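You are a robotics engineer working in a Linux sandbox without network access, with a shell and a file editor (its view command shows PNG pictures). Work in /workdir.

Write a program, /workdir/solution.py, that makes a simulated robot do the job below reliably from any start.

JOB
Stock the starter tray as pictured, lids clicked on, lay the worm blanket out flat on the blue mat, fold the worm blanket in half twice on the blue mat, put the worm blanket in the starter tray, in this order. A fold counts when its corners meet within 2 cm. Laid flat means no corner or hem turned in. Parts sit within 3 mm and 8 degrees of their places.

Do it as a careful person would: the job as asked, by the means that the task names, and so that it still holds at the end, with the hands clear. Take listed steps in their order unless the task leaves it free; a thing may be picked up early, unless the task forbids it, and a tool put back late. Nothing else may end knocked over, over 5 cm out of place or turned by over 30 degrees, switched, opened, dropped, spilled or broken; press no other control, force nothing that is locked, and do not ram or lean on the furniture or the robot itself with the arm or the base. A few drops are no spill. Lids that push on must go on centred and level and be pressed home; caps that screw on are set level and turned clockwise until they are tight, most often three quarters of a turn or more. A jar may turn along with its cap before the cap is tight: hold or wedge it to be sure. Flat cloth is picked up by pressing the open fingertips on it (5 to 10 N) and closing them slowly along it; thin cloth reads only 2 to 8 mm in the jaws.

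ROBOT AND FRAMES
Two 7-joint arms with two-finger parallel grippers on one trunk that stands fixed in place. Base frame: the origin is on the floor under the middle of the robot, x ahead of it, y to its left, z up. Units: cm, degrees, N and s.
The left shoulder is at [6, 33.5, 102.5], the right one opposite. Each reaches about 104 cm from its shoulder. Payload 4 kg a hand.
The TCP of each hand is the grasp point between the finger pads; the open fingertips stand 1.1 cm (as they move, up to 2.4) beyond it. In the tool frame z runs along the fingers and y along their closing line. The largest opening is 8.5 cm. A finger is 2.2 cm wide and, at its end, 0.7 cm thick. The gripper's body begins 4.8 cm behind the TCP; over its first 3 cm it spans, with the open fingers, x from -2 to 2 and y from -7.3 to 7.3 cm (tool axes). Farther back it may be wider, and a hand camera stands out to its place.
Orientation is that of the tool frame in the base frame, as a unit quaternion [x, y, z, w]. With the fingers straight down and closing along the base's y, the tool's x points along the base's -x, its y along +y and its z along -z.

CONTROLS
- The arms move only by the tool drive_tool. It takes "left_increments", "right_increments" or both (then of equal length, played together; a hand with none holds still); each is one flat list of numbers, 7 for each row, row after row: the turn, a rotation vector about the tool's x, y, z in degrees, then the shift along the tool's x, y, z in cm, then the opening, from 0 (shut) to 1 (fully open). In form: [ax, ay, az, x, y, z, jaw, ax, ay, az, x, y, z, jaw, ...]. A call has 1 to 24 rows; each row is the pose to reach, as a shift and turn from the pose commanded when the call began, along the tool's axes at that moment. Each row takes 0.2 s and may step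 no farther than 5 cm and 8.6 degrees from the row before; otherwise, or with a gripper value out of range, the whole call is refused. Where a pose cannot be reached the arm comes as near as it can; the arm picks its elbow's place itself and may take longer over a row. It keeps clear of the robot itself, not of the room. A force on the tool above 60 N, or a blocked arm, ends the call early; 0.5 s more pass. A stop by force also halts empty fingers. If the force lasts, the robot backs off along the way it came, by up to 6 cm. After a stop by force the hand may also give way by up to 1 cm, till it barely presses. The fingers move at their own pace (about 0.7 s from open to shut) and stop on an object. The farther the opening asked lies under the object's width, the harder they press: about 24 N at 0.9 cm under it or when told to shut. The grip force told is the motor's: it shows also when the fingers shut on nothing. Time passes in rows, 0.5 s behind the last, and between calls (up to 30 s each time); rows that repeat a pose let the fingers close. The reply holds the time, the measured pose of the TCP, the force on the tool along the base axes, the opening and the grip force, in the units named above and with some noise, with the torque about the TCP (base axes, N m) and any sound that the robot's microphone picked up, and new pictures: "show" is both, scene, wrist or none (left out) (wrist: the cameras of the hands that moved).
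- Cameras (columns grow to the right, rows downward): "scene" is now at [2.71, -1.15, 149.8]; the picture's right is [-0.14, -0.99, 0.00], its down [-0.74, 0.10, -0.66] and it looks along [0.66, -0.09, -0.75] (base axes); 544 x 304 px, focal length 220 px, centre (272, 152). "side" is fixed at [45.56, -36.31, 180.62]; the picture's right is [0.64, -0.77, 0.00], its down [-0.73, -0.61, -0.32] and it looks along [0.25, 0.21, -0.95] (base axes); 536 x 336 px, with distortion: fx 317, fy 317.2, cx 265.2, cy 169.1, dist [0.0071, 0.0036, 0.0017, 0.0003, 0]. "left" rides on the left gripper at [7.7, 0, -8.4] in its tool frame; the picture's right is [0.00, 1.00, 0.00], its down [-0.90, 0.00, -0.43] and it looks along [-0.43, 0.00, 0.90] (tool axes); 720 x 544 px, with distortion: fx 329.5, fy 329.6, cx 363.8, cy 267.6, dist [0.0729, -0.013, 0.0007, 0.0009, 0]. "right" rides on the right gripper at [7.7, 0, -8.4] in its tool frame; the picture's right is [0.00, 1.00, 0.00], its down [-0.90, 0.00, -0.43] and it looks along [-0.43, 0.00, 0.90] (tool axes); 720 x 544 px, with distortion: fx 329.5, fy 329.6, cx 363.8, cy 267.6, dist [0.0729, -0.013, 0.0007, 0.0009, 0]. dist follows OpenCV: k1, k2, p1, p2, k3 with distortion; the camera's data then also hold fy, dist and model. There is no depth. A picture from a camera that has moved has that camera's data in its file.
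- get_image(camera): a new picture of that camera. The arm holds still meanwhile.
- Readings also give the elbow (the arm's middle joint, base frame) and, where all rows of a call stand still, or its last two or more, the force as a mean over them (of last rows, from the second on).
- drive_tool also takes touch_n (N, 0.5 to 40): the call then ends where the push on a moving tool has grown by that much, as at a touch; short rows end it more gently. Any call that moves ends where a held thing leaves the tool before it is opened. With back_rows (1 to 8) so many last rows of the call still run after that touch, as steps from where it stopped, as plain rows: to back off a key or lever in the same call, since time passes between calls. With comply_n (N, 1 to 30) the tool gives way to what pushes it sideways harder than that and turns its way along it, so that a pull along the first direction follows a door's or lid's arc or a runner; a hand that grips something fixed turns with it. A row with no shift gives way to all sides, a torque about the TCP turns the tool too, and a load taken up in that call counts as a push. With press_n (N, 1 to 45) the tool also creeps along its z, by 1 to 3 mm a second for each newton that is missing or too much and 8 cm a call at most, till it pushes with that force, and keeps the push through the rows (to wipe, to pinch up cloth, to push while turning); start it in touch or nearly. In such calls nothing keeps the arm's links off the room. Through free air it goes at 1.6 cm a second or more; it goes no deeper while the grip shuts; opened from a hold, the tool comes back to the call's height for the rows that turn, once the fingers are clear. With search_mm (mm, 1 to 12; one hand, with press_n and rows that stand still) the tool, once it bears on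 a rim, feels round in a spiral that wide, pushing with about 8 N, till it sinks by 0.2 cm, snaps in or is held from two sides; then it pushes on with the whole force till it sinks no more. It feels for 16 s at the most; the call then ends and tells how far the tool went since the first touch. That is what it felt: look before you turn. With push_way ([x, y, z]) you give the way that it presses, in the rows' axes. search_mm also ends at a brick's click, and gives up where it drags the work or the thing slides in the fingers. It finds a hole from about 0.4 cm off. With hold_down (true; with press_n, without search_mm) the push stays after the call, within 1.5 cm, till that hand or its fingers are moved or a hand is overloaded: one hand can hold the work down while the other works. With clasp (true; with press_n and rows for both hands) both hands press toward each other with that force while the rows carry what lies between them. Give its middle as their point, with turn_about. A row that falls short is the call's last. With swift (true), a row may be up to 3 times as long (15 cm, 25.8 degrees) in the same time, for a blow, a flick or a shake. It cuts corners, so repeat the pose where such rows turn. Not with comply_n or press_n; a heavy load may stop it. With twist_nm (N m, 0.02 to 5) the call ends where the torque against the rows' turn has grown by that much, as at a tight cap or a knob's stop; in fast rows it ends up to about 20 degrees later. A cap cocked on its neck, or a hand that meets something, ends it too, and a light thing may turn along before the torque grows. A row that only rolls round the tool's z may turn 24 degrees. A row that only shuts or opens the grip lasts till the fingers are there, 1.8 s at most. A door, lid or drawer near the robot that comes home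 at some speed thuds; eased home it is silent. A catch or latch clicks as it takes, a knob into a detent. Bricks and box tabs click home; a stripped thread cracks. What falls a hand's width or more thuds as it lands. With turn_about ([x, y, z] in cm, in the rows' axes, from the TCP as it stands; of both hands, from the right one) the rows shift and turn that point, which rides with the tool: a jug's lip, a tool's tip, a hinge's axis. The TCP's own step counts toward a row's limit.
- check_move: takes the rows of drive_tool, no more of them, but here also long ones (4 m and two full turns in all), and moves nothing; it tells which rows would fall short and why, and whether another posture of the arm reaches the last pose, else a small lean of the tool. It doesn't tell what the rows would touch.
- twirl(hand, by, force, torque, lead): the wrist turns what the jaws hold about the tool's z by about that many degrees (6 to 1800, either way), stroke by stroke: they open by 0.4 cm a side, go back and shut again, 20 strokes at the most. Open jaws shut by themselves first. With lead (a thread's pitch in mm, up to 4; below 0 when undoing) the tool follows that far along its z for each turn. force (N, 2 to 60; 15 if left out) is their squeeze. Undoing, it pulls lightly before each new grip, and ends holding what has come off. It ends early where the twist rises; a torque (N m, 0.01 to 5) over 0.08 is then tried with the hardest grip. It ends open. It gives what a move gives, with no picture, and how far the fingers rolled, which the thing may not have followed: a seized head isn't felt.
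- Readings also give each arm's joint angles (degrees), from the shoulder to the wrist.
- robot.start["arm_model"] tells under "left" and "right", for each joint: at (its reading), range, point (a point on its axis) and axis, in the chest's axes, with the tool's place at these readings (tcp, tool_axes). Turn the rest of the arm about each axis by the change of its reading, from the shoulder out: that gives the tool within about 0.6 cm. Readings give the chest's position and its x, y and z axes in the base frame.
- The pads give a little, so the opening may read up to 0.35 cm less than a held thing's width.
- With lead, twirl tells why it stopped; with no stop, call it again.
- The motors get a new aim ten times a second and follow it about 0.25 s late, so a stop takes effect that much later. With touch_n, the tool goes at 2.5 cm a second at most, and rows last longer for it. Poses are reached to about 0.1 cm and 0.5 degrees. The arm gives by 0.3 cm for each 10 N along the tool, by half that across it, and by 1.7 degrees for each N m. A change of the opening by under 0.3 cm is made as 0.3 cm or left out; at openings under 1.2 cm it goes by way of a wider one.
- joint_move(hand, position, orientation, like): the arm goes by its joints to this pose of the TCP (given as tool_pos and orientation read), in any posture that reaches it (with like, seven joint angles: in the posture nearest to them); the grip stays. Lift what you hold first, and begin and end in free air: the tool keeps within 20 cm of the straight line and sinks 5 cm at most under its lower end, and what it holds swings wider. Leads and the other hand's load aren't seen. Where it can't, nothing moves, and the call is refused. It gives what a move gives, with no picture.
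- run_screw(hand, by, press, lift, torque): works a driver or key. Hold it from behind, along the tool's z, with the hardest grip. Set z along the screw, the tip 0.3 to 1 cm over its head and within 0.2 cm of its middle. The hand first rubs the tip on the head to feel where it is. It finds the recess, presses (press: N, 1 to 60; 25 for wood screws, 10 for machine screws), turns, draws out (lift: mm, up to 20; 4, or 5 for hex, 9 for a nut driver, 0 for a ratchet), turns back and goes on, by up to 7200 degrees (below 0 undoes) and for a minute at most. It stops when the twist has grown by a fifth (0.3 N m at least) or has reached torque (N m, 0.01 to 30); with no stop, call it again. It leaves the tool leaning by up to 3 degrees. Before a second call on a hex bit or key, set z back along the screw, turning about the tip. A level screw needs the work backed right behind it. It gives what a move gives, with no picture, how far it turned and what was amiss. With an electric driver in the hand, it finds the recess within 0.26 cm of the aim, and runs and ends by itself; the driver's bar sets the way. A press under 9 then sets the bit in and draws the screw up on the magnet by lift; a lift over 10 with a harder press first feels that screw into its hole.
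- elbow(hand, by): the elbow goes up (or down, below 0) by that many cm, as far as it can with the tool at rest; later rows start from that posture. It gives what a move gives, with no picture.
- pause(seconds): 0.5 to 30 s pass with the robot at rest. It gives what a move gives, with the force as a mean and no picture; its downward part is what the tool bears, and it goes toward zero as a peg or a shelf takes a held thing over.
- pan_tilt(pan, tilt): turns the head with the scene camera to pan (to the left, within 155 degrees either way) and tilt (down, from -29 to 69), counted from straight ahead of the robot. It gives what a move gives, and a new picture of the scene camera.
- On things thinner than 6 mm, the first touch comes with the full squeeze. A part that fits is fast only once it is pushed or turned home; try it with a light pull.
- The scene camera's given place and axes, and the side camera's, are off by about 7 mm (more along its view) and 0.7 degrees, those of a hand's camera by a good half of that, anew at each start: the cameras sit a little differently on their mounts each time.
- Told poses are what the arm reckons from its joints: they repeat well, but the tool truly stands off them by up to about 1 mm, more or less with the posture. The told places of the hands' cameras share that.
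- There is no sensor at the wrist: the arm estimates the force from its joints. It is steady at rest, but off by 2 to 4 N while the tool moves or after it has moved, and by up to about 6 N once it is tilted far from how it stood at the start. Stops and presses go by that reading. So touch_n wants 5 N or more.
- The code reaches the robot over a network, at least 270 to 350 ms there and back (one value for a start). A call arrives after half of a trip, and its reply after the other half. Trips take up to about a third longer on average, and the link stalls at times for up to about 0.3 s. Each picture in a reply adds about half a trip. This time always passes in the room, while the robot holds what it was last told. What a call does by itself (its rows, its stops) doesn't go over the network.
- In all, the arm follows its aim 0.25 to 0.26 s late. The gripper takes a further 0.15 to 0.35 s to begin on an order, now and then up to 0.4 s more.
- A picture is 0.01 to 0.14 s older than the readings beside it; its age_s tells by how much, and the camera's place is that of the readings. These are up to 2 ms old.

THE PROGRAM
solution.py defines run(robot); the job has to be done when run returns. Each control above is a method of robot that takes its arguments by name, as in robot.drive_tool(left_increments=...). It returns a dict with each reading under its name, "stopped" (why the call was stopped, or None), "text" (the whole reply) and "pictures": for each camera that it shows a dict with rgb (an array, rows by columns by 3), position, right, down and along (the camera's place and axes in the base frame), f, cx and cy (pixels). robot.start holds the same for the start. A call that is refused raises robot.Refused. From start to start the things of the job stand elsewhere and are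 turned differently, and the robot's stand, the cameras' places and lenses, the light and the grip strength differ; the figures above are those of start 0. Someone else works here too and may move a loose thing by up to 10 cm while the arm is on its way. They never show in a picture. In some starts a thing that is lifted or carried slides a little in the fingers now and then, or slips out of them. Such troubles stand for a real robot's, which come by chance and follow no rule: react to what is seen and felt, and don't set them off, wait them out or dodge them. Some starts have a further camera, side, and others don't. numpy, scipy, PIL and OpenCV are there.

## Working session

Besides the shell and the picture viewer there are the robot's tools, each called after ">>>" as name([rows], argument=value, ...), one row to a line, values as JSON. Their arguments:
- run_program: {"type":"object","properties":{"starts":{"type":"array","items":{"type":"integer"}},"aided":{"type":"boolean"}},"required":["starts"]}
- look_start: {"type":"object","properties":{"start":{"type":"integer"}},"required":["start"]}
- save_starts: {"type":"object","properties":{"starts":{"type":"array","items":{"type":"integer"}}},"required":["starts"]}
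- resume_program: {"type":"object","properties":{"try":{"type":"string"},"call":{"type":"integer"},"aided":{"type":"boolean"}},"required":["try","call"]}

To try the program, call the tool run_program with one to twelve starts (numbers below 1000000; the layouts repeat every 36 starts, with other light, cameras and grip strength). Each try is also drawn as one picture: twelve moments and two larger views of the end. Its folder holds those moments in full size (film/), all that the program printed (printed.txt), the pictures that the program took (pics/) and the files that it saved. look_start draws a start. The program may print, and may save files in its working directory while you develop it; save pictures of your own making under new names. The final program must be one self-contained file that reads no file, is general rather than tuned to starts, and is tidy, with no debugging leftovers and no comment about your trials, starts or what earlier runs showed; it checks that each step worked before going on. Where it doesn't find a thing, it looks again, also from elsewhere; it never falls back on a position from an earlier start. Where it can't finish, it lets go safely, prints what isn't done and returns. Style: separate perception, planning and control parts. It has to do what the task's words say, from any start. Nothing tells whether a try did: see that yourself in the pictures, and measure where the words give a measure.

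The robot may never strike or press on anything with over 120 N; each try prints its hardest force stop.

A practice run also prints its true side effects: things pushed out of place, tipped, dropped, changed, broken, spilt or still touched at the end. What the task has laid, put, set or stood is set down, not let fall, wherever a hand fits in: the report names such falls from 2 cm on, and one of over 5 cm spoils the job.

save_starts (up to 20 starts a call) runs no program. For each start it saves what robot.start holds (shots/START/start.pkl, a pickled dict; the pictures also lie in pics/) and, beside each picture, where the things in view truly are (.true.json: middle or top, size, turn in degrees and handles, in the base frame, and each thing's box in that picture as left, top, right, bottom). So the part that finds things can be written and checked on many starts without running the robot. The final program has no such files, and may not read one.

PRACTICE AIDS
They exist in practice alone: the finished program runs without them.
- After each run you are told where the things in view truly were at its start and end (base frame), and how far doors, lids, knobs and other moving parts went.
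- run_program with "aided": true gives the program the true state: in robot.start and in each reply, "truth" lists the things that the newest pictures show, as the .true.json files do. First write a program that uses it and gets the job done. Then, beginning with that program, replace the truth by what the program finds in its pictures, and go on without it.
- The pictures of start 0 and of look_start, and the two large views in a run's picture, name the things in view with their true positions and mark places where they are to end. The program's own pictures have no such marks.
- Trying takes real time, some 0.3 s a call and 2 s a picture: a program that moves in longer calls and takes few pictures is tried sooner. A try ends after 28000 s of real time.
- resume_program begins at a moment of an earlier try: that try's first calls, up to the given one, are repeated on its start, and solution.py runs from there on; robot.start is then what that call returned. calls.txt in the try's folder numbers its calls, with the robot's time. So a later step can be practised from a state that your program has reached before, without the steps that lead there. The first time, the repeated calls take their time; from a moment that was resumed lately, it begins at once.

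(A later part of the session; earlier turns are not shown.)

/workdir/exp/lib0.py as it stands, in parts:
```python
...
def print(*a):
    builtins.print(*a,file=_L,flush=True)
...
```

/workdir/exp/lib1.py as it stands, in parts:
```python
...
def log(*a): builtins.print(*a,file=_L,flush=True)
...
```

```bash
cd /workdir; ls exp runs | head -80; wc -l exp/*.py
```

```text
exp:
e1.py
e2.py
e3.py
e4.py
e5.py
e6.py
flat1.py
lib0.py
lib1.py

runs:
003_start0
004_start0
005_start0
005_start1
005_start2
005_start3
006_start0
006_start1
006_start2
006_start3
006_start4
006_start5
007_start0
007_start1
007_start2
007_start3
007_start5
007_start6
007_start8
007_start9
008_start0
008_start1
008_start2
008_start3
008_start5
008_start6
008_start8
008_start9
   15 exp/e1.py
   20 exp/e2.py
   20 exp/e3.py
   20 exp/e4.py
   39 exp/e5.py
    8 exp/e6.py
  124 exp/flat1.py
  103 exp/lib0.py
  166 exp/lib1.py
  515 total
```

```bash
cd /workdir; cat exp/lib1.py
```

```text
import numpy as np, cv2, time, pickle, builtins
from scipy.spatial.transform import Rotation as Rot
np.set_printoptions(precision=2,suppress=True,linewidth=200)
_L=open('log.txt','w')
def log(*a): builtins.print(*a,file=_L,flush=True)
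def which(robot):
    K=[(52.85,12.69),(44.82,10.34),(51.49,17.3),(43.72,14.29),(43.27,15.67),(53.64,8.77),(44.62,11.04),(50.53,20.01),(53.75,8.04),(45.02,9.46),(43.84,13.92),(52.65,13.62)]
    return int(np.argmin(np.linalg.norm(np.array(K)-robot.start['left_tool_pos'][:2],axis=1)))
def truth(rep,name='worm blanket'):
    for t in rep.get('truth',[]):
        if t['name']==name: return t
def blk(rep,tag=''):
    t=truth(rep)
    if t is None: log(tag,'no blanket in truth'); return None
    c=np.array(t['own_corners']); e=[np.linalg.norm(c[i]-c[j]) for i,j in((0,1),(1,2),(2,3),(3,0),(0,2),(1,3))]
    log('  TRUE',tag,c.tolist(),'open',t['lies_open'],'top',t['top_z'],'dist',np.round(e,1))
    return c
MAT_Z=74.2
SH={'left':np.array([6,33.5,102.5]),'right':np.array([6,-33.5,102.5])}
SIDE={'left':1,'right':-1}; OTHER={'left':'right','right':'left'}
UP=np.array([0,0,1.])
def unit(v): v=np.asarray(v,float); return v/np.linalg.norm(v)
def heading(v): return np.degrees(np.arctan2(v[1],v[0]))
def way(a): a=np.radians(a); return np.array([np.cos(a),np.sin(a)])
def wrap(a,period=360): return (a+period/2)%period-period/2
def xyz(p,z): return np.array([p[0],p[1],z],float)
def ori(yaw=0,pitch=0,roll=0):
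    return Rot.from_euler('ZYX',[yaw,-pitch,180+roll],degrees=True).as_matrix()
def radial(h,p): return heading(np.asarray(p)[:2]-SH[h][:2])
def reach(h,p,R): return np.linalg.norm(p-31*R[:,2]-SH[h])
def ext(w): return np.interp(w,[0,2,4,5,6,7,8.5],[2.4,2.38,2.2,2.03,1.82,1.55,1.1])
class Rig:
    def __init__(s,robot):
        s.r=robot; s.last=robot.start; s.rep=robot.start
        s.jaw={h:min(8.5,s.last[h+'_gripper_width']) for h in SH}; s.t0=time.time(); s.npic=0
    def pos(s,h): return np.array(s.last[h+'_tool_pos'],float)
    def rot(s,h): return Rot.from_quat(s.last[h+'_orientation']).as_matrix()
    def tip(s,h): return s.pos(h)+2.4*s.rot(h)[:,2]
    def force(s,h): return np.array(s.last[h+'_wrist_force'],float)
    def width(s,h): return s.last[h+'_gripper_width']
    def rows(s,h,way):
        p0,R0=s.pos(h),s.rot(h); out=[]
        for p,R,j in way:
            out+=list(Rot.from_matrix(R0.T@R).as_rotvec(degrees=True))+list(R0.T@(p-p0))+[float(np.clip(j/8.5,0,1))]
        return [float(x) for x in out]
    def play(s,ways,**kw):
        n=len(next(iter(ways.values()))); k=0; size=int(np.ceil(n/np.ceil(n/24)))
        while k<n:
            m=min(size,n-k)
            a={h+'_increments':s.rows(h,w[k:k+m]) for h,w in ways.items()}
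            s.last=s.r.drive_tool(**a,**kw)
            for h,w in ways.items(): s.jaw[h]=w[k+m-1][2]
            if s.last['stopped']:
                log('   stopped:',s.last['stopped'][:90]); break
            k+=m
        else:
            for h,w in ways.items():
                e=np.linalg.norm(s.pos(h)-w[-1][0])
                if e>0.8 and 'press_n' not in kw: log('   SHORT',h,e,w[-1][0],s.pos(h),s.last[h+'_joint angles'])
        return s.last
    def move(s,goals,step=4.5,turn=8,hold=0,nmin=1,**kw):
        ways={h:[] for h in goals}; cur={h:(s.pos(h),s.rot(h),s.jaw[h]) for h in goals}
        for i in range(len(next(iter(goals.values())))):
            n=nmin; seg={}
            for h,g in goals.items():
                p,R,j=g[i]; p0,R0,j0=cur[h]
                p=p0 if p is None else np.array(p,float); R=R0 if R is None else R; j=j0 if j is None else j
                rv=Rot.from_matrix(R0.T@R).as_rotvec()
                n=max(n,int(np.ceil(np.linalg.norm(p-p0)/step)),int(np.ceil(np.degrees(np.linalg.norm(rv))/turn)))
                seg[h]=(p0,R0,j0,p,rv,j); cur[h]=(p,R,j)
            for h,(p0,R0,j0,p,rv,j) in seg.items():
                for t in np.arange(1,n+1)/n:
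                    ways[h].append((p0+(p-p0)*t,R0@Rot.from_rotvec(rv*t).as_matrix(),j0+(j-j0)*t))
        for h in ways: ways[h]+=[ways[h][-1]]*hold
        return s.play(ways,**kw)
    def go(s,h,p=None,R=None,j=None,**kw): return s.move({h:[(p,R,j)]},**kw)
    def tips(s,goals,**kw):
        return s.move({h:[(np.array(p,float)-2.4*R[:,2],R,None) for p,R in g] for h,g in goals.items()},**kw)
    def look(s,c,tag=''):
        s.rep=s.r.get_image(camera=c); s.npic+=1
        v=View(s.rep['pictures'][c]); t=truth(s.rep)
        log('PIC',s.npic,c,tag,t['own_corners'] if t else None)
        return v
    def st(s,h,tag=''):
        log(tag,'t %.0f/%.0f'%(s.last['t'],time.time()-s.t0),h,'tip',s.tip(h),'F',s.force(h),'w',s.width(h),'g',s.last[h+'_grip_force'],'q',np.round(s.last[h+'_joint angles']).astype(int))
class View:
    def __init__(s,d):
        s.rgb=d['rgb']; s.p=np.array(d['position'],float); s.R=np.array([d['right'],d['down'],d['along']],float).T
        s.K=np.array([[d['f'],0,d['cx']],[0,d.get('fy',d['f']),d['cy']],[0,0,1.]]); s.dist=np.array(d.get('dist',[0]*5),float)
    def proj(s,P):
        Q=(np.asarray(P,float)-s.p)@s.R; x,y=Q[...,0]/Q[...,2],Q[...,1]/Q[...,2]; r=np.minimum(x*x+y*y,3); k1,k2,p1,p2,k3=s.dist
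        g=1+r*(k1+r*(k2+r*k3))
        return np.stack([s.K[0,0]*(x*g+2*p1*x*y+p2*(r+2*x*x))+s.K[0,2],s.K[1,1]*(y*g+p1*(r+2*y*y)+2*p2*x*y)+s.K[1,2]],-1)
X0,Y0,RES=48.,-24.,0.1
def topmap(v,z=MAT_Z+0.2):
    X,Y=np.meshgrid(X0+RES*np.arange(480),Y0+RES*np.arange(620),indexing='ij')
    uv=v.proj(np.stack([X,Y,np.full_like(X,z)],-1)).astype(np.float32)
    return cv2.remap(v.rgb,uv[...,0],uv[...,1],cv2.INTER_LINEAR)
def outline(v):
    m=cv2.GaussianBlur(topmap(v).astype(np.float32),(0,0),1.2)+4
    k=(np.log(m[...,0]/m[...,2])>0.35)&(m[...,0]>m[...,1]*0.95)&(m[...,1]>0.5*m[...,0])
    k[:,:int((-12.3-Y0)/RES)]=0
    k=cv2.morphologyEx(k.astype(np.uint8),cv2.MORPH_OPEN,np.ones((3,3)))
    c=max(cv2.findContours(k,cv2.RETR_EXTERNAL,cv2.CHAIN_APPROX_NONE)[0],key=cv2.contourArea)[:,0,::-1]
    return c*RES+[X0,Y0]
PARK={'left':[52,32,104],'right':[52,-22,104]}
def home(g):
    for h in SH:
        g.last=g.r.joint_move(hand=h,position=PARK[h],orientation=[float(x) for x in Rot.from_matrix(ori(0,15)).as_quat()],like=[0,15,0,95,0,55,0])
def park(g,h): g.go(h,PARK[h],ori(0,15),8.5)
def survey(g,h='left',tag=''):
    g.go(h,[63,9.5+SIDE[h]*2,109],ori(0,15),8.5)
    return g.look(h,tag)
def pinch(g,spec,z=MAT_Z,force=7,n=3):
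    # spec: {hand:(xy,R,opening)}
    at=lambda h,up:xyz(spec[h][0],z+up)-spec[h][1][:,2]*ext(spec[h][2])
    g.move({h:[(at(h,10),s[1],s[2]),(at(h,1.5),s[1],s[2])] for h,s in spec.items()})
    for h in spec:
        g.go(h,at(h,-1),step=0.45,touch_n=6); g.st(h,'touch')
        g.go(h,None,None,0,nmin=n,press_n=force); g.st(h,'pinch')
        g.go(h,g.pos(h)+[0,0,0.4],None,0,hold=2); g.st(h,'eased')
def release(g,hands,j=4,up=9):
    g.move({h:[(None,None,j)] for h in hands},hold=1)
    g.move({h:[(g.pos(h)+[0,0,up],None,None)] for h in hands},step=3)
def outline(v):
    m=cv2.GaussianBlur(topmap(v).astype(np.float32),(0,0),1.2)+4
    k=(np.log(m[...,0]/m[...,2])>0.45)&(m[...,0]>m[...,1]*0.95)&(m[...,1]>0.5*m[...,0])
    k[int((66.3-X0)/RES):,:int((-12.3-Y0)/RES)]=0
    k[:int((50.3-X0)/RES)]=0
    k=cv2.morphologyEx(k.astype(np.uint8),cv2.MORPH_OPEN,np.ones((3,3)))
    c=max(cv2.findContours(k,cv2.RETR_EXTERNAL,cv2.CHAIN_APPROX_NONE)[0],key=cv2.contourArea)[:,0,::-1]
    return c*RES+[X0,Y0]
def resample(o,ds=0.1):
    o=np.vstack([o,o[:1]]); s=np.r_[0,np.cumsum(np.linalg.norm(np.diff(o,axis=0),axis=1))]
    t=np.arange(0,s[-1],ds); return np.c_[np.interp(t,s,o[:,0]),np.interp(t,s,o[:,1])]
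def corners(o,arm=3.0):
    o=resample(cv2.approxPolyDP(o.astype(np.float32),0.09,True)[:,0].astype(float))
    if cv2.contourArea(o.astype(np.float32),True)<0: o=o[::-1]
    n=int(arm/0.1); a=np.roll(o,n,0)-o; b=np.roll(o,-n,0)-o
    ang=np.degrees(np.arctan2(b[:,0]*a[:,1]-b[:,1]*a[:,0],(a*b).sum(1)))%360
    out=[]
    for i in np.argsort(ang):
        if ang[i]>135: break
        if any(np.linalg.norm(o[i]-c['p'])<2.5 for c in out): continue
        dev=0
        for sg,e in((-1,a[i]),(1,b[i])):
            q=o[(i+sg*np.arange(n))%len(o)]-o[i]; e=unit(e); dev=max(dev,np.abs(q[:,0]*e[1]-q[:,1]*e[0]).max())
        out.append(dict(p=o[i],prev=unit(a[i]),next=unit(b[i]),ang=ang[i],dev=dev,cost=abs(ang[i]-90)/15+dev/0.15))
    return out
def lean(h,p,closing,prefer=15,z=76.5):
    # orientation closing along 'closing' (deg), leaning outward enough to reach
    yaw=radial(h,p)+wrap(closing+90-radial(h,p),180)
    for pitch in range(prefer,61,5):
        if reach(h,xyz(p,z),ori(yaw,pitch))<69.5: break
    return yaw,pitch
def pinch2(g,spec,z=MAT_Z,force=6,n=4):
    # spec: {hand:(xy,R,opening,shift)}; shift: world xy motion while closing
    at=lambda h,up:xyz(spec[h][0],z+up)-spec[h][1][:,2]*ext(spec[h][2])
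    g.move({h:[(at(h,9),s[1],s[2]),(at(h,1.5),s[1],s[2]),(at(h,0.5),s[1],s[2])] for h,s in spec.items()})
    g.move({h:[(None,None,None)] for h in spec},nmin=3,press_n=force)
    for h in spec: g.st(h,'touch')
    g.move({h:[(g.pos(h)+xyz(s[3],0),None,0)] for h,s in spec.items()},nmin=n,hold=1,press_n=force)
    for h in spec: g.st(h,'pinch')
    g.move({h:[(g.pos(h)+[0,0,0.4],None,0)] for h in spec},hold=2)
    for h in spec: g.st(h,'eased')
def seq(*ws): return {h:[w[h] for w in ws] for h in ws[0]}
```

```bash
cd /workdir; cat exp/flat1.py exp/e6.py
```

```text
def tail_spec(h,o,back,d=2.2):
    t=o[np.argmin(o@back)]
    near=o[np.linalg.norm(o-t,axis=1)<5]; b=unit(near.mean(0)-t)
    yaw=heading(b); log('tail',t,'heading',yaw)
    return (t+b*d,ori(yaw,15),5.5,(0,0))
def strip(g,h,x=60):
    s=SIDE[h]; far=5-s*22; near=5+s*22
    g.tips({h:[(g.tip(h)+[0,0,14],g.rot(h)),([x,far+s*3,MAT_Z+44],ori(-s*50,40))]},step=4,hold=1)
    g.tips({h:[([x,far+s*2,MAT_Z+39],ori(-s*50,40)),([x,near-s*5,MAT_Z+6],ori(-s*85,25)),([x,near,MAT_Z+2],ori(-s*85,25))]},step=3); g.st(h,'laid'); blk(g.last)
def to_triangle(g):
    o=outline(survey(g,'left','heap')); c=o.mean(0)
    cs=[q for q in corners(o) if np.linalg.norm(q['p']-c)>0.75*np.linalg.norm(o-c,axis=1).max()]
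    q=min(cs,key=lambda q:q['cost']) if cs else dict(p=o[np.argmax(np.linalg.norm(o-c,axis=1))])
    b=unit(q['prev']+q['next']) if cs else unit(c-q['p'])
    p=q['p']+b*1.8; h='left' if p[1]>0 else 'right'; log('first',q,h)
    if h=='right': park(g,'left')
    yaw,pitch=lean(h,p,heading(b)+90,10)
    if pitch>40: yaw,pitch=lean(h,p,heading(b),10)
    pinch2(g,{h:(p,ori(yaw,pitch),5,(0,0))})
    for it in range(5):
        strip(g,h); f=OTHER[h]
        g.go(f,[58,5+SIDE[f]*12,100],ori(0,15),8.5); o=outline(g.look(f,'strip'))
        L=np.linalg.norm(o-g.tip(h)[:2],axis=1).max(); log('length',L)
        ok=L>=38.0-0.7*it
        if not ok: release(g,[h]); park(g,h)
        pinch2(g,{f:tail_spec(f,o,np.array([0,SIDE[h]]))})
        if ok: break
        h=f
    D=min(39.5,L-1.8); log('D',D)
    both=lambda x,z,D,y=5,p=25,a=85:{h:([x,y+SIDE[h]*D/2,MAT_Z+z],ori(-SIDE[h]*a,p)) for h in SH}
    g.tips(seq(both(62,14,D-1),both(76,27,D,8,35,55)),step=3,hold=3); blk(g.last,'hang')
    g.tips(seq(both(77,22,D,8,35,55),both(61,5,D),both(56,2,D)),step=2.2); blk(g.last,'laid')
    release(g,['left','right']); park(g,'right')
def edge_spec(h,p,e,inward,mode,prefer=20):
    # p corner, e unit along held edge, inward unit along the other edge
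    if mode=='along':   # closing along the held edge, both fingers on the cloth
        w=3.6; c=p+e*(0.7+w/2)+inward*1.0; cl=heading(e); sh=e*w/2
    if mode=='along0':   # outer finger off the cloth
        w=4.0; c=p+e*(w/2-0.4)+inward*1.0; cl=heading(e); sh=e*w/2
    if mode=='across':
        w=4.0; c=p+e*1.2+inward*(w/2-0.5); cl=heading(inward); sh=inward*w/2
    if mode=='diag':
        w=4.4; b=unit(e+inward); c=p+b*(w/2-0.5); cl=heading(b); sh=b*w/2
    if mode=='ridge':
        w=4.4; b=unit(e+inward); c=p+b*1.9; cl=heading(b)+90; sh=b*0
    yaw,pitch=lean(h,c,cl,prefer)
    log('spec',h,mode,c,yaw,pitch)
    return (c,ori(yaw,pitch),w,sh)
def from_triangle(g):
    o=outline(survey(g,'left','triangle')); blk(g.rep)
    ends={'left':o[np.argmax(o[:,1])],'right':o[np.argmin(o[:,1])]}
    cs=[q for q in corners(o) if q['p'][0]>min(e[0] for e in ends.values())+12]
    for q in cs: log('  corner',q['p'],round(q['ang']),round(q['cost'],1))
    q=min(cs,key=lambda q:q['cost'])
    h=max(ends,key=lambda h:np.linalg.norm(ends[h]-q['p'])); f=OTHER[h]
    t=unit(ends[h]-q['p']); e,i=(q['prev'],q['next']) if q['prev']@t>q['next']@t else (q['next'],q['prev'])
    log('edge',h,np.linalg.norm(ends[h]-q['p']))
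    park(g,'left')
    pinch2(g,{h:tail_spec(h,o,np.array([0,-SIDE[h]])),f:edge_spec(f,q['p'],e,i,'along0')})
    D=31.0
    both=lambda x,z,D,p=25:{k:([x,9.5+SIDE[k]*D/2,MAT_Z+z],ori(-SIDE[k]*(40 if k==h else 0),p)) for k in SH}
    up={k:(g.tip(k)+[0,0,16],g.rot(k)) for k in SH}
    g.tips(seq(up,both(64,30,D-1),both(57,31,D)),step=3,hold=3); blk(g.last,'hang'); g.look('scene','curtain')
    g.tips(seq(both(54,26,D),both(76,5,D,30),both(80,1.5,D,30)),step=2.2); blk(g.last,'laid')
    release(g,['left','right']); park(g,'right')
    survey(g,'left','pass1'); return blk(g.rep,'PASS1')
def side_corners(c,far):
    i=np.argsort(c[:,0]); a=c[i[2:] if far else i[:2],:2]; b=c[i[:2] if far else i[2:],:2]
    a=a[np.argsort(-a[:,1])]; b=b[np.argsort(-b[:,1])]
    return dict(zip(('left','right'),a)),dict(zip(('left','right'),b))
def take_edge(g,c,far,mode,prefer=20):
    a,b=side_corners(c,far); spec={}
    for h in SH:
        e=unit(a[OTHER[h]]-a[h]); i=np.array([e[1],-e[0]]); i*=np.sign(i@(b[h]-a[h]))
        spec[h]=edge_spec(h,a[h],e,i,mode,prefer)
    park(g,'left'); pinch2(g,spec); blk(g.last,'pinched')
    for h in SH: g.look(h,'pinched')
    return spec,a,b
def spread(g,spec,how):
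    if how=='press':
        g.move({h:[(None,None,None)] for h in spec},nmin=3,press_n=4)
        g.move({h:[(g.pos(h)-xyz(s[3],0),None,s[2])] for h,s in spec.items()},nmin=6,hold=1,press_n=4)
    elif how=='skim':
        g.move({h:[(g.pos(h)-xyz(s[3],0)-[0,0,0.2],None,s[2])] for h,s in spec.items()},nmin=6,hold=1)
    else:
        g.move({h:[(None,None,s[2]+1)] for h,s in spec.items()},hold=1)
    for h in spec: g.look(h,'opened')
    blk(g.last,'opened')
    g.move({h:[(g.pos(h)+[0,0,9],None,None)] for h in spec},step=3)
def relay(g,c,mode,how):
    spec,a,b=take_edge(g,c,False,mode)
    T={h:g.tip(h) for h in SH}; D=np.linalg.norm(T['left']-T['right']); turn=wrap(90-heading(T['left']-T['right']))
    Q=Rot.from_euler('z',turn,degrees=True).as_matrix(); R={h:Q@g.rot(h) for h in SH}
    def both(x,z):
        out={}
        for h in SH:
            p=np.array([x,9.5+SIDE[h]*D/2,MAT_Z+z])
            for tilt in range(0,60,3):
                Rr=Rot.from_euler('y',-tilt,degrees=True).as_matrix()@R[h]
                if reach(h,p-2.4*Rr[:,2],Rr)<70: break
            out[h]=(p,Rr)
        return out
    g.tips(seq(both(62,12),both(74,28),both(83,28)),step=3,hold=3); blk(g.last,'hang')
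    g.tips(seq(both(83,24),both(63,4),both(58,0.5 if how!='drop' else 2)),step=2); blk(g.last,'laid')
    spread(g,spec,how); park(g,'right')
    survey(g,'left','pass2'); return blk(g.rep,'PASS2')
def fold1(g,c,mode,how):
    spec,a,b=take_edge(g,c,False,mode)
    T={h:g.tip(h) for h in SH}; R={h:g.rot(h) for h in SH}; ws=[]
    for t in np.linspace(0,1,15)[1:]:
        w={}
        for h in SH:
            n=unit(b[h]-a[h]); inset=(T[h][:2]-a[h])@n
            end=T[h][:2]+(b[h]-a[h])-2*inset*n
            p=xyz(T[h][:2]+(end-T[h][:2])*t,MAT_Z+0.4+1.1*t+10.5*np.sin(np.pi*t)**0.8 if t<1 else MAT_Z+1.5)
            for tilt in range(0,60,2):
                Rr=Rot.from_euler('y',-tilt,degrees=True).as_matrix()@R[h]
                if reach(h,p-2.4*Rr[:,2],Rr)<70: break
            w[h]=(p,Rr)
        ws.append(w)
    g.tips(seq(*ws),step=4,hold=1); blk(g.last,'over')
    for h in SH: g.st(h,'over'); g.look(h,'over')
    spread(g,spec,how); park(g,'right')
    survey(g,'left','fold1'); return blk(g.rep,'FOLD1')
def run(robot):
    g=Rig(robot); k=which(robot); blk(robot.start)
    home(g); to_triangle(g)
    c=from_triangle(g)
    mode,how,fm={0:('along','press','along'),1:('along0','skim','across'),2:('ridge','press','ridge'),3:('diag','drop','diag'),5:('along','skim','along0'),6:('ridge','drop','across'),8:('across','skim','diag'),9:('along0','drop','ridge')}[k]
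    log('VARIANT',mode,how,fm)
    c=relay(g,c,mode,how)
    c=fold1(g,c,fm,'drop')
```

```bash
cd /workdir; for s in 0 1 2 3 5 6 8 9; do echo "=== $s"; grep -E "VARIANT|PASS1|PASS2|FOLD1|length|SHORT|stopped|PIC.*(triangle|pass1|pass2|fold1)" runs/008_start$s/log.txt | cut -c1-230; done; ls runs/008_start2/pics
```

```text
=== 0
length 33.97994517937657
length 39.082420141464
PIC 4 left triangle [[73.5, 14.2, 74.3], [54.2, -16.2, 76.6], [73.3, -0.3, 74.7], [53.0, 25.7, 74.2]]
   SHORT left 1.5253851972534667 [78.93 25.03 86.83] [79.01 26.55 86.73] [-12.7, 54.5, -21.2, 64.5, -3.7, 40.4, 45.2]
   SHORT right 1.6381086655042152 [78.54 -5.09 87.1 ] [78.93 -6.61 86.63] [20.2, 56.3, -10.9, 57.9, 32.1, 42.8, -43.8]
PIC 6 left pass1 [[66.1, 26.7, 74.3], [54.1, -6.2, 74.4], [81.1, -7.8, 74.9], [85.0, 24.7, 74.3]]
  TRUE PASS1 [[66.1, 26.7, 74.3], [54.1, -6.2, 74.4], [81.1, -7.8, 74.9], [85.0, 24.7, 74.3]] open 0.83 top 77.3 dist [35.  27.1 32.7 19.  37.6 43.7]
VARIANT along press along
PIC 11 left pass2 [[52.4, 27.7, 74.1], [57.8, -4.8, 74.3], [83.5, -3.3, 74.5], [76.6, 28.8, 74.3]]
  TRUE PASS2 [[52.4, 27.7, 74.1], [57.8, -4.8, 74.3], [83.5, -3.3, 74.5], [76.6, 28.8, 74.3]] open 0.83 top 76.8 dist [32.9 25.7 32.8 24.2 43.9 38.5]
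PIC 18 left fold1 [[73.6, 26.1, 75.1], [81.3, -2.2, 76.2], [82.9, -3.8, 74.3], [76.7, 29.3, 74.3]]
  TRUE FOLD1 [[73.6, 26.1, 75.1], [81.3, -2.2, 76.2], [82.9, -3.8, 74.3], [76.7, 29.3, 74.3]] open 0.36 top 77.7 dist [29.3  3.  33.7  4.5 31.3 31.9]
=== 1
length 31.077275762786957
length 31.610106477720286
length 39.90753545927838
PIC 5 left triangle [[75.0, 12.7, 74.3], [53.1, -16.0, 75.6], [74.2, 0.4, 74.6], [56.0, 26.7, 75.5]]
PIC 7 left pass1 [[81.2, 25.3, 74.3], [64.6, 20.7, 74.6], [61.1, 26.4, 74.4], [61.7, 30.1, 74.5]]
  TRUE PASS1 [[81.2, 25.3, 74.3], [64.6, 20.7, 74.6], [61.1, 26.4, 74.4], [61.7, 30.1, 74.5]] open 0.22 top 79.5 dist [17.2  6.7  3.7 20.1 20.1  9.8]
VARIANT along0 skim across
   SHORT left 2.7347125788530584 [61.69 28.48 76.77] [62.67 30.67 78.08] [-12.0, 44.7, -16.4, 103.3, 21.0, 13.6, -5.0]
   SHORT right 1.6873880559433214 [60.46 28.12 75.8 ] [61.47 27.27 76.85] [67.6, 84.9, 7.9, 32.6, 61.7, 60.9, -111.6]
   stopped: stopped in row 3 (left hand): the force on the tool passed its limit at 61 N (the readings
   SHORT right 1.1930632841555404 [61.33 27.9  77.93] [61.5  27.07 77.09] [68.2, 86.4, 9.0, 29.9, 61.3, 63.4, -110.9]
   SHORT left 1.5342089441112032 [57.11 11.52 76.92] [58.63 11.29 76.96] [28.5, 43.9, 5.8, 109.0, 17.1, 1.7, -31.9]
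   SHORT right 1.4648647327072364 [55.88  8.01 75.79] [55.87  7.91 77.25] [77.4, 66.4, 23.7, 92.4, 80.2, 39.0, -155.0]
   SHORT left 0.853814968245463 [58.63 12.72 85.78] [58.39 13.05 85.03] [21.9, 33.8, -1.4, 106.5, 16.4, 16.2, -27.5]
PIC 12 left pass2 [[75.9, 10.6, 74.6], [72.4, 13.6, 74.3], [70.4, 3.1, 74.6], [56.9, 10.1, 75.9]]
  TRUE PASS2 [[75.9, 10.6, 74.6], [72.4, 13.6, 74.3], [70.4, 3.1, 74.6], [56.9, 10.1, 75.9]] open 0.23 top 79.4 dist [ 4.6 10.7 15.3 19.1  9.3 16. ]
   SHORT left 10.78144312586564 [57.99 11.23 76.77] [57.29 13.42 87.3 ] [13.2, 32.2, -9.8, 101.9, 8.6, 27.2, -3.3]
   SHORT right 10.243301997749555 [69.2   5.41 76.69] [67.78  2.97 86.54] [30.3, 60.2, -25.7, 50.8, 48.8, 69.2, -84.3]
   SHORT left 10.42490097133805 [67.56 17.09 77.96] [58.87 15.07 83.36] [10.9, 37.1, -9.5, 102.2, 9.1, 22.1, -1.1]
   SHORT right 10.379849339362107 [73.2  11.35 77.55] [68.96  4.8  84.4 ] [32.3, 64.7, -24.8, 44.2, 48.3, 70.1, -82.6]
PIC 19 left fold1 [[75.9, 10.6, 74.6], [72.4, 13.6, 74.3], [70.4, 3.1, 74.6], [56.9, 10.1, 75.9]]
  TRUE FOLD1 [[75.9, 10.6, 74.6], [72.4, 13.6, 74.3], [70.4, 3.1, 74.6], [56.9, 10.1, 75.9]] open 0.23 top 79.4 dist [ 4.6 10.7 15.3 19.1  9.3 16. ]
=== 2
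length 52.07885947890181
PIC 3 left triangle [[63.6, 16.0, 74.3], [54.9, 26.5, 74.6], [77.3, 31.1, 74.3], [65.6, 2.5, 74.3]]
   SHORT left 1.1087380213558136 [78.84 24.38 87.05] [78.94 25.46 86.82] [6.9, 48.4, -1.2, 74.0, 10.6, 28.2, -15.7]
PIC 5 left pass1 [[55.7, -9.2, 74.3], [54.7, 27.2, 74.3], [80.4, 24.9, 74.3], [81.2, -7.3, 74.3]]
  TRUE PASS1 [[55.7, -9.2, 74.3], [54.7, 27.2, 74.3], [80.4, 24.9, 74.3], [81.2, -7.3, 74.3]] open 0.89 top 76.9 dist [36.4 25.8 32.2 25.6 42.1 43.5]
VARIANT ridge press ridge
PIC 10 left pass2 [[57.2, -7.8, 74.9], [57.4, 26.9, 75.2], [82.7, 25.1, 74.3], [83.4, -6.9, 74.3]]
  TRUE PASS2 [[57.2, -7.8, 74.9], [57.4, 26.9, 75.2], [82.7, 25.1, 74.3], [83.4, -6.9, 74.3]] open 0.91 top 76.6 dist [34.7 25.4 32.  26.2 41.6 42.7]
PIC 17 left fold1 [[80.0, -7.3, 76.1], [79.7, 25.8, 76.0], [82.3, 25.3, 74.3], [83.4, -6.9, 74.3]]
  TRUE FOLD1 [[80.0, -7.3, 76.1], [79.7, 25.8, 76.0], [82.3, 25.3, 74.3], [83.4, -6.9, 74.3]] open 0.41 top 77.0 dist [33.1  3.1 32.2  3.9 32.7 33. ]
=== 3
length 36.10974892189124
length 41.99658511556476
PIC 4 left triangle [[70.2, 16.4, 75.1], [53.9, -16.5, 75.6], [76.9, -1.8, 74.3], [53.4, 26.7, 74.6]]
PIC 6 left pass1 [[71.0, 27.3, 74.3], [54.0, -4.5, 74.7], [81.1, -7.2, 74.3], [80.1, 28.1, 75.2]]
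  TRUE PASS1 [[71.0, 27.3, 74.3], [54.0, -4.5, 74.7], [81.1, -7.2, 74.3], [80.1, 28.1, 75.2]] open 0.7 top 80.4 dist [36.1 27.2 35.3  9.2 35.9 41.8]
VARIANT diag drop diag
PIC 11 left pass2 [[56.5, 25.9, 74.3], [57.5, -6.5, 74.3], [82.4, -9.6, 74.3], [82.0, 27.7, 75.0]]
  TRUE PASS2 [[56.5, 25.9, 74.3], [57.5, -6.5, 74.3], [82.4, -9.6, 74.3], [82.0, 27.7, 75.0]] open 0.85 top 78.0 dist [32.4 25.1 37.3 25.6 43.9 42.1]
PIC 18 left fold1 [[76.5, 26.2, 76.0], [78.1, -7.6, 76.0], [82.5, -9.4, 74.3], [82.1, 27.7, 75.0]]
  TRUE FOLD1 [[76.5, 26.2, 76.0], [78.1, -7.6, 76.0], [82.5, -9.4, 74.3], [82.1, 27.7, 75.0]] open 0.42 top 77.5 dist [33.8  5.  37.1  5.9 36.1 35.5]
=== 5
   stopped: stopped in row 7 (right hand): the held thing left the tool; the commanded pose is now the
   SHORT left 2.1556669501571912 [ 58.  17. 100.] [ 57.62  19.12 100.09] [13.8, 22.4, -3.9, 89.2, 5.5, 53.1, -20.1]
length 20.998211145270307
   SHORT right 1.0538500842150145 [ 60.49  12.62 106.73] [ 61.33  11.99 106.64] [21.0, 35.8, -23.1, 66.5, 1.2, 45.5, 22.7]
   stopped: stopped in row 3 (left hand): the force on the tool passed its limit at 60 N (the readings
length 35.42410722566436
length 42.57748745210962
PIC 5 left triangle [[75.3, 13.4, 74.3], [53.9, -16.3, 74.5], [75.1, 0.0, 74.7], [54.9, 26.5, 75.2]]
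   SHORT right 1.14376571027462 [78.94 -6.14 86.94] [79.18 -7.23 86.69] [3.3, 58.5, -27.8, 58.1, 16.8, 39.5, 16.3]
PIC 7 left pass1 [[81.5, 26.2, 74.3], [79.9, -8.4, 74.3], [74.5, 14.6, 74.3], [55.3, 24.1, 74.5]]
  TRUE PASS1 [[81.5, 26.2, 74.3], [79.9, -8.4, 74.3], [74.5, 14.6, 74.3], [55.3, 24.1, 74.5]] open 0.47 top 77.7 dist [34.6 23.6 21.4 26.3 13.5 40.8]
VARIANT along skim along0
PIC 12 left pass2 [[80.8, 16.6, 74.3], [77.7, -5.8, 74.3], [73.6, 3.0, 76.1], [54.9, 19.9, 74.3]]
  TRUE PASS2 [[80.8, 16.6, 74.3], [77.7, -5.8, 74.3], [73.6, 3.0, 76.1], [54.9, 19.9, 74.3]] open 0.49 top 77.3 dist [22.6  9.9 25.3 26.1 15.5 34.4]
   stopped: stopped in row 5 (left hand): the held thing left the tool; the commanded pose is now the 
PIC 19 left fold1 [[81.1, 16.9, 74.3], [79.2, -6.8, 74.8], [79.2, -9.2, 76.5], [75.1, 15.9, 74.6]]
  TRUE FOLD1 [[81.1, 16.9, 74.3], [79.2, -6.8, 74.8], [79.2, -9.2, 76.5], [75.1, 15.9, 74.6]] open 0.29 top 78.8 dist [23.8  2.9 25.5  6.1 26.3 23.1]
=== 6
length 41.47498525047137
PIC 3 left triangle [[74.1, 14.6, 74.3], [55.5, -16.3, 74.2], [75.6, 0.4, 74.3], [54.1, 27.2, 74.7]]
PIC 5 left pass1 [[81.8, 26.1, 74.5], [81.2, -7.0, 74.4], [73.3, 14.9, 74.3], [55.0, 26.1, 75.5]]
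  TRUE PASS1 [[81.8, 26.1, 74.5], [81.2, -7.0, 74.4], [73.3, 14.9, 74.3], [55.0, 26.1, 75.5]] open 0.45 top 77.4 dist [33.1 23.3 21.5 26.8 14.1 42.2]
VARIANT ridge drop across
PIC 10 left pass2 [[77.9, 11.0, 76.1], [78.6, -2.3, 76.5], [74.3, -3.6, 75.4], [60.3, 18.4, 75.8]]
  TRUE PASS2 [[77.9, 11.0, 76.1], [78.6, -2.3, 76.5], [74.3, -3.6, 75.4], [60.3, 18.4, 75.8]] open 0.37 top 78.3 dist [13.3  4.6 26.1 19.1 15.1 27.6]
   SHORT left 10.657723856706891 [61.81 18.83 76.77] [60.71 20.27 87.27] [-14.0, 40.1, -31.5, 93.3, 10.8, 37.1, 35.0]
   SHORT right 12.913236621151 [73.9  -0.17 75.8 ] [70.16 -3.98 87.56] [56.0, 71.0, 37.2, 44.1, 18.9, 72.7, -94.0]
   stopped: stopped in row 18 (right hand): the arm was blocked (hand on something outside); the comma
PIC 17 left fold1 [[77.9, 11.0, 76.1], [78.6, -2.3, 76.6], [74.3, -3.6, 75.4], [60.3, 18.4, 75.8]]
  TRUE FOLD1 [[77.9, 11.0, 76.1], [78.6, -2.3, 76.6], [74.3, -3.6, 75.4], [60.3, 18.4, 75.8]] open 0.37 top 78.3 dist [13.3  4.6 26.1 19.1 15.1 27.6]
=== 8
length 39.919186765397725
   stopped: stopped in row 3 (right hand): the held thing left the tool; the commanded pose is now the
PIC 3 left triangle [[73.2, 18.0, 74.5], [69.4, -2.4, 74.3], [66.6, 18.2, 74.3], [55.0, 25.2, 74.3]]
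=== 9
length 42.634889731692795
PIC 3 left triangle [[76.5, 12.6, 74.3], [54.6, -16.7, 75.5], [77.1, -2.2, 74.3], [55.7, 26.8, 75.8]]
PIC 5 left pass1 [[65.1, 23.7, 74.3], [53.6, -6.6, 74.3], [81.3, -6.7, 74.5], [77.6, 25.1, 75.0]]
  TRUE PASS1 [[65.1, 23.7, 74.3], [53.6, -6.6, 74.3], [81.3, -6.7, 74.5], [77.6, 25.1, 75.0]] open 0.83 top 77.6 dist [32.4 27.7 32.  12.6 34.4 39.8]
VARIANT along0 drop ridge
PIC 10 left pass2 [[57.8, 23.6, 74.3], [56.5, -5.0, 74.3], [83.4, 0.5, 74.3], [75.6, 23.9, 74.3]]
  TRUE PASS2 [[57.8, 23.6, 74.3], [56.5, -5.0, 74.3], [83.4, 0.5, 74.3], [75.6, 23.9, 74.3]] open 0.76 top 78.5 dist [28.6 27.5 24.7 17.8 34.5 34.6]
PIC 17 left fold1 [[73.2, 25.4, 75.2], [80.3, -1.3, 74.5], [82.8, 0.3, 74.3], [73.9, 23.8, 74.3]]
  TRUE FOLD1 [[73.2, 25.4, 75.2], [80.3, -1.3, 74.5], [82.8, 0.3, 74.3], [73.9, 23.8, 74.3]] open 0.28 top 78.7 dist [27.6  3.  25.1  2.  26.9 25.9]
000_left.json
000_left.png
000_right.json
000_right.png
000_scene.json
000_scene.png
000_side.json
000_side.png
006_left.json
006_left.png
018_right.json
018_right.png
033_left.json
033_left.png
043_scene.json
043_scene.png
051_left.json
051_left.png
059_left.json
059_left.png
060_right.json
060_right.png
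067_left.json
067_left.png
068_right.json
068_right.png
072_left.json
072_left.png
080_left.json
080_left.png
081_right.json
081_right.png
083_left.json
083_left.png
084_right.json
084_right.png
087_left.json
087_left.png
088_right.json
088_right.png
092_left.json
092_left.png
```

```bash
cd /workdir; cat tools/mont.py; cat > tools/pics.py <<'E'
import sys,glob,re,os
sys.path.insert(0,os.path.dirname(__file__))
def tagged(run):
    files=sorted(f for f in glob.glob(run+'/pics/*.png') if not os.path.basename(f).startswith('000_'))
    tags=[l.split()[3] for l in open(run+'/log.txt') if l.startswith('PIC')]
    return list(zip(tags,files))
if __name__=='__main__':
    tags=sys.argv[1].split(',')
    for r in sys.argv[2:]:
        for t,f in tagged(r):
            if t in tags: print(f)
E
python tools/mont.py v/a.png 4 0.62 $(python tools/pics.py triangle,pass1,pass2,fold1 runs/008_start{0,2,3,9})
```

```text
import sys,cv2,numpy as np
def mont(ims,cols,scale=1.0,labels=None):
    ims=[cv2.imread(i) if isinstance(i,str) else i for i in ims]
    ims=[cv2.resize(i,None,fx=scale,fy=scale,interpolation=cv2.INTER_AREA if scale<1 else cv2.INTER_CUBIC) if scale!=1 else i.copy() for i in ims]
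    h=max(i.shape[0] for i in ims); w=max(i.shape[1] for i in ims)
    rows=(len(ims)+cols-1)//cols
    M=np.zeros((rows*h,cols*w,3),np.uint8)
    for k,i in enumerate(ims):
        if i.ndim==2: i=cv2.cvtColor(i,cv2.COLOR_GRAY2BGR)
        if labels: cv2.putText(i,str(labels[k]),(4,16),0,0.5,(0,255,255),1,cv2.LINE_AA)
        M[k//cols*h:k//cols*h+i.shape[0],k%cols*w:k%cols*w+i.shape[1]]=i
    return M
if __name__=='__main__':
    out,cols,scale=sys.argv[1],int(sys.argv[2]),float(sys.argv[3])
    fs=sys.argv[4:]
    cv2.imwrite(out,mont(fs,cols,scale,[f.replace('/pics/','/')[-32:] for f in fs]))
```

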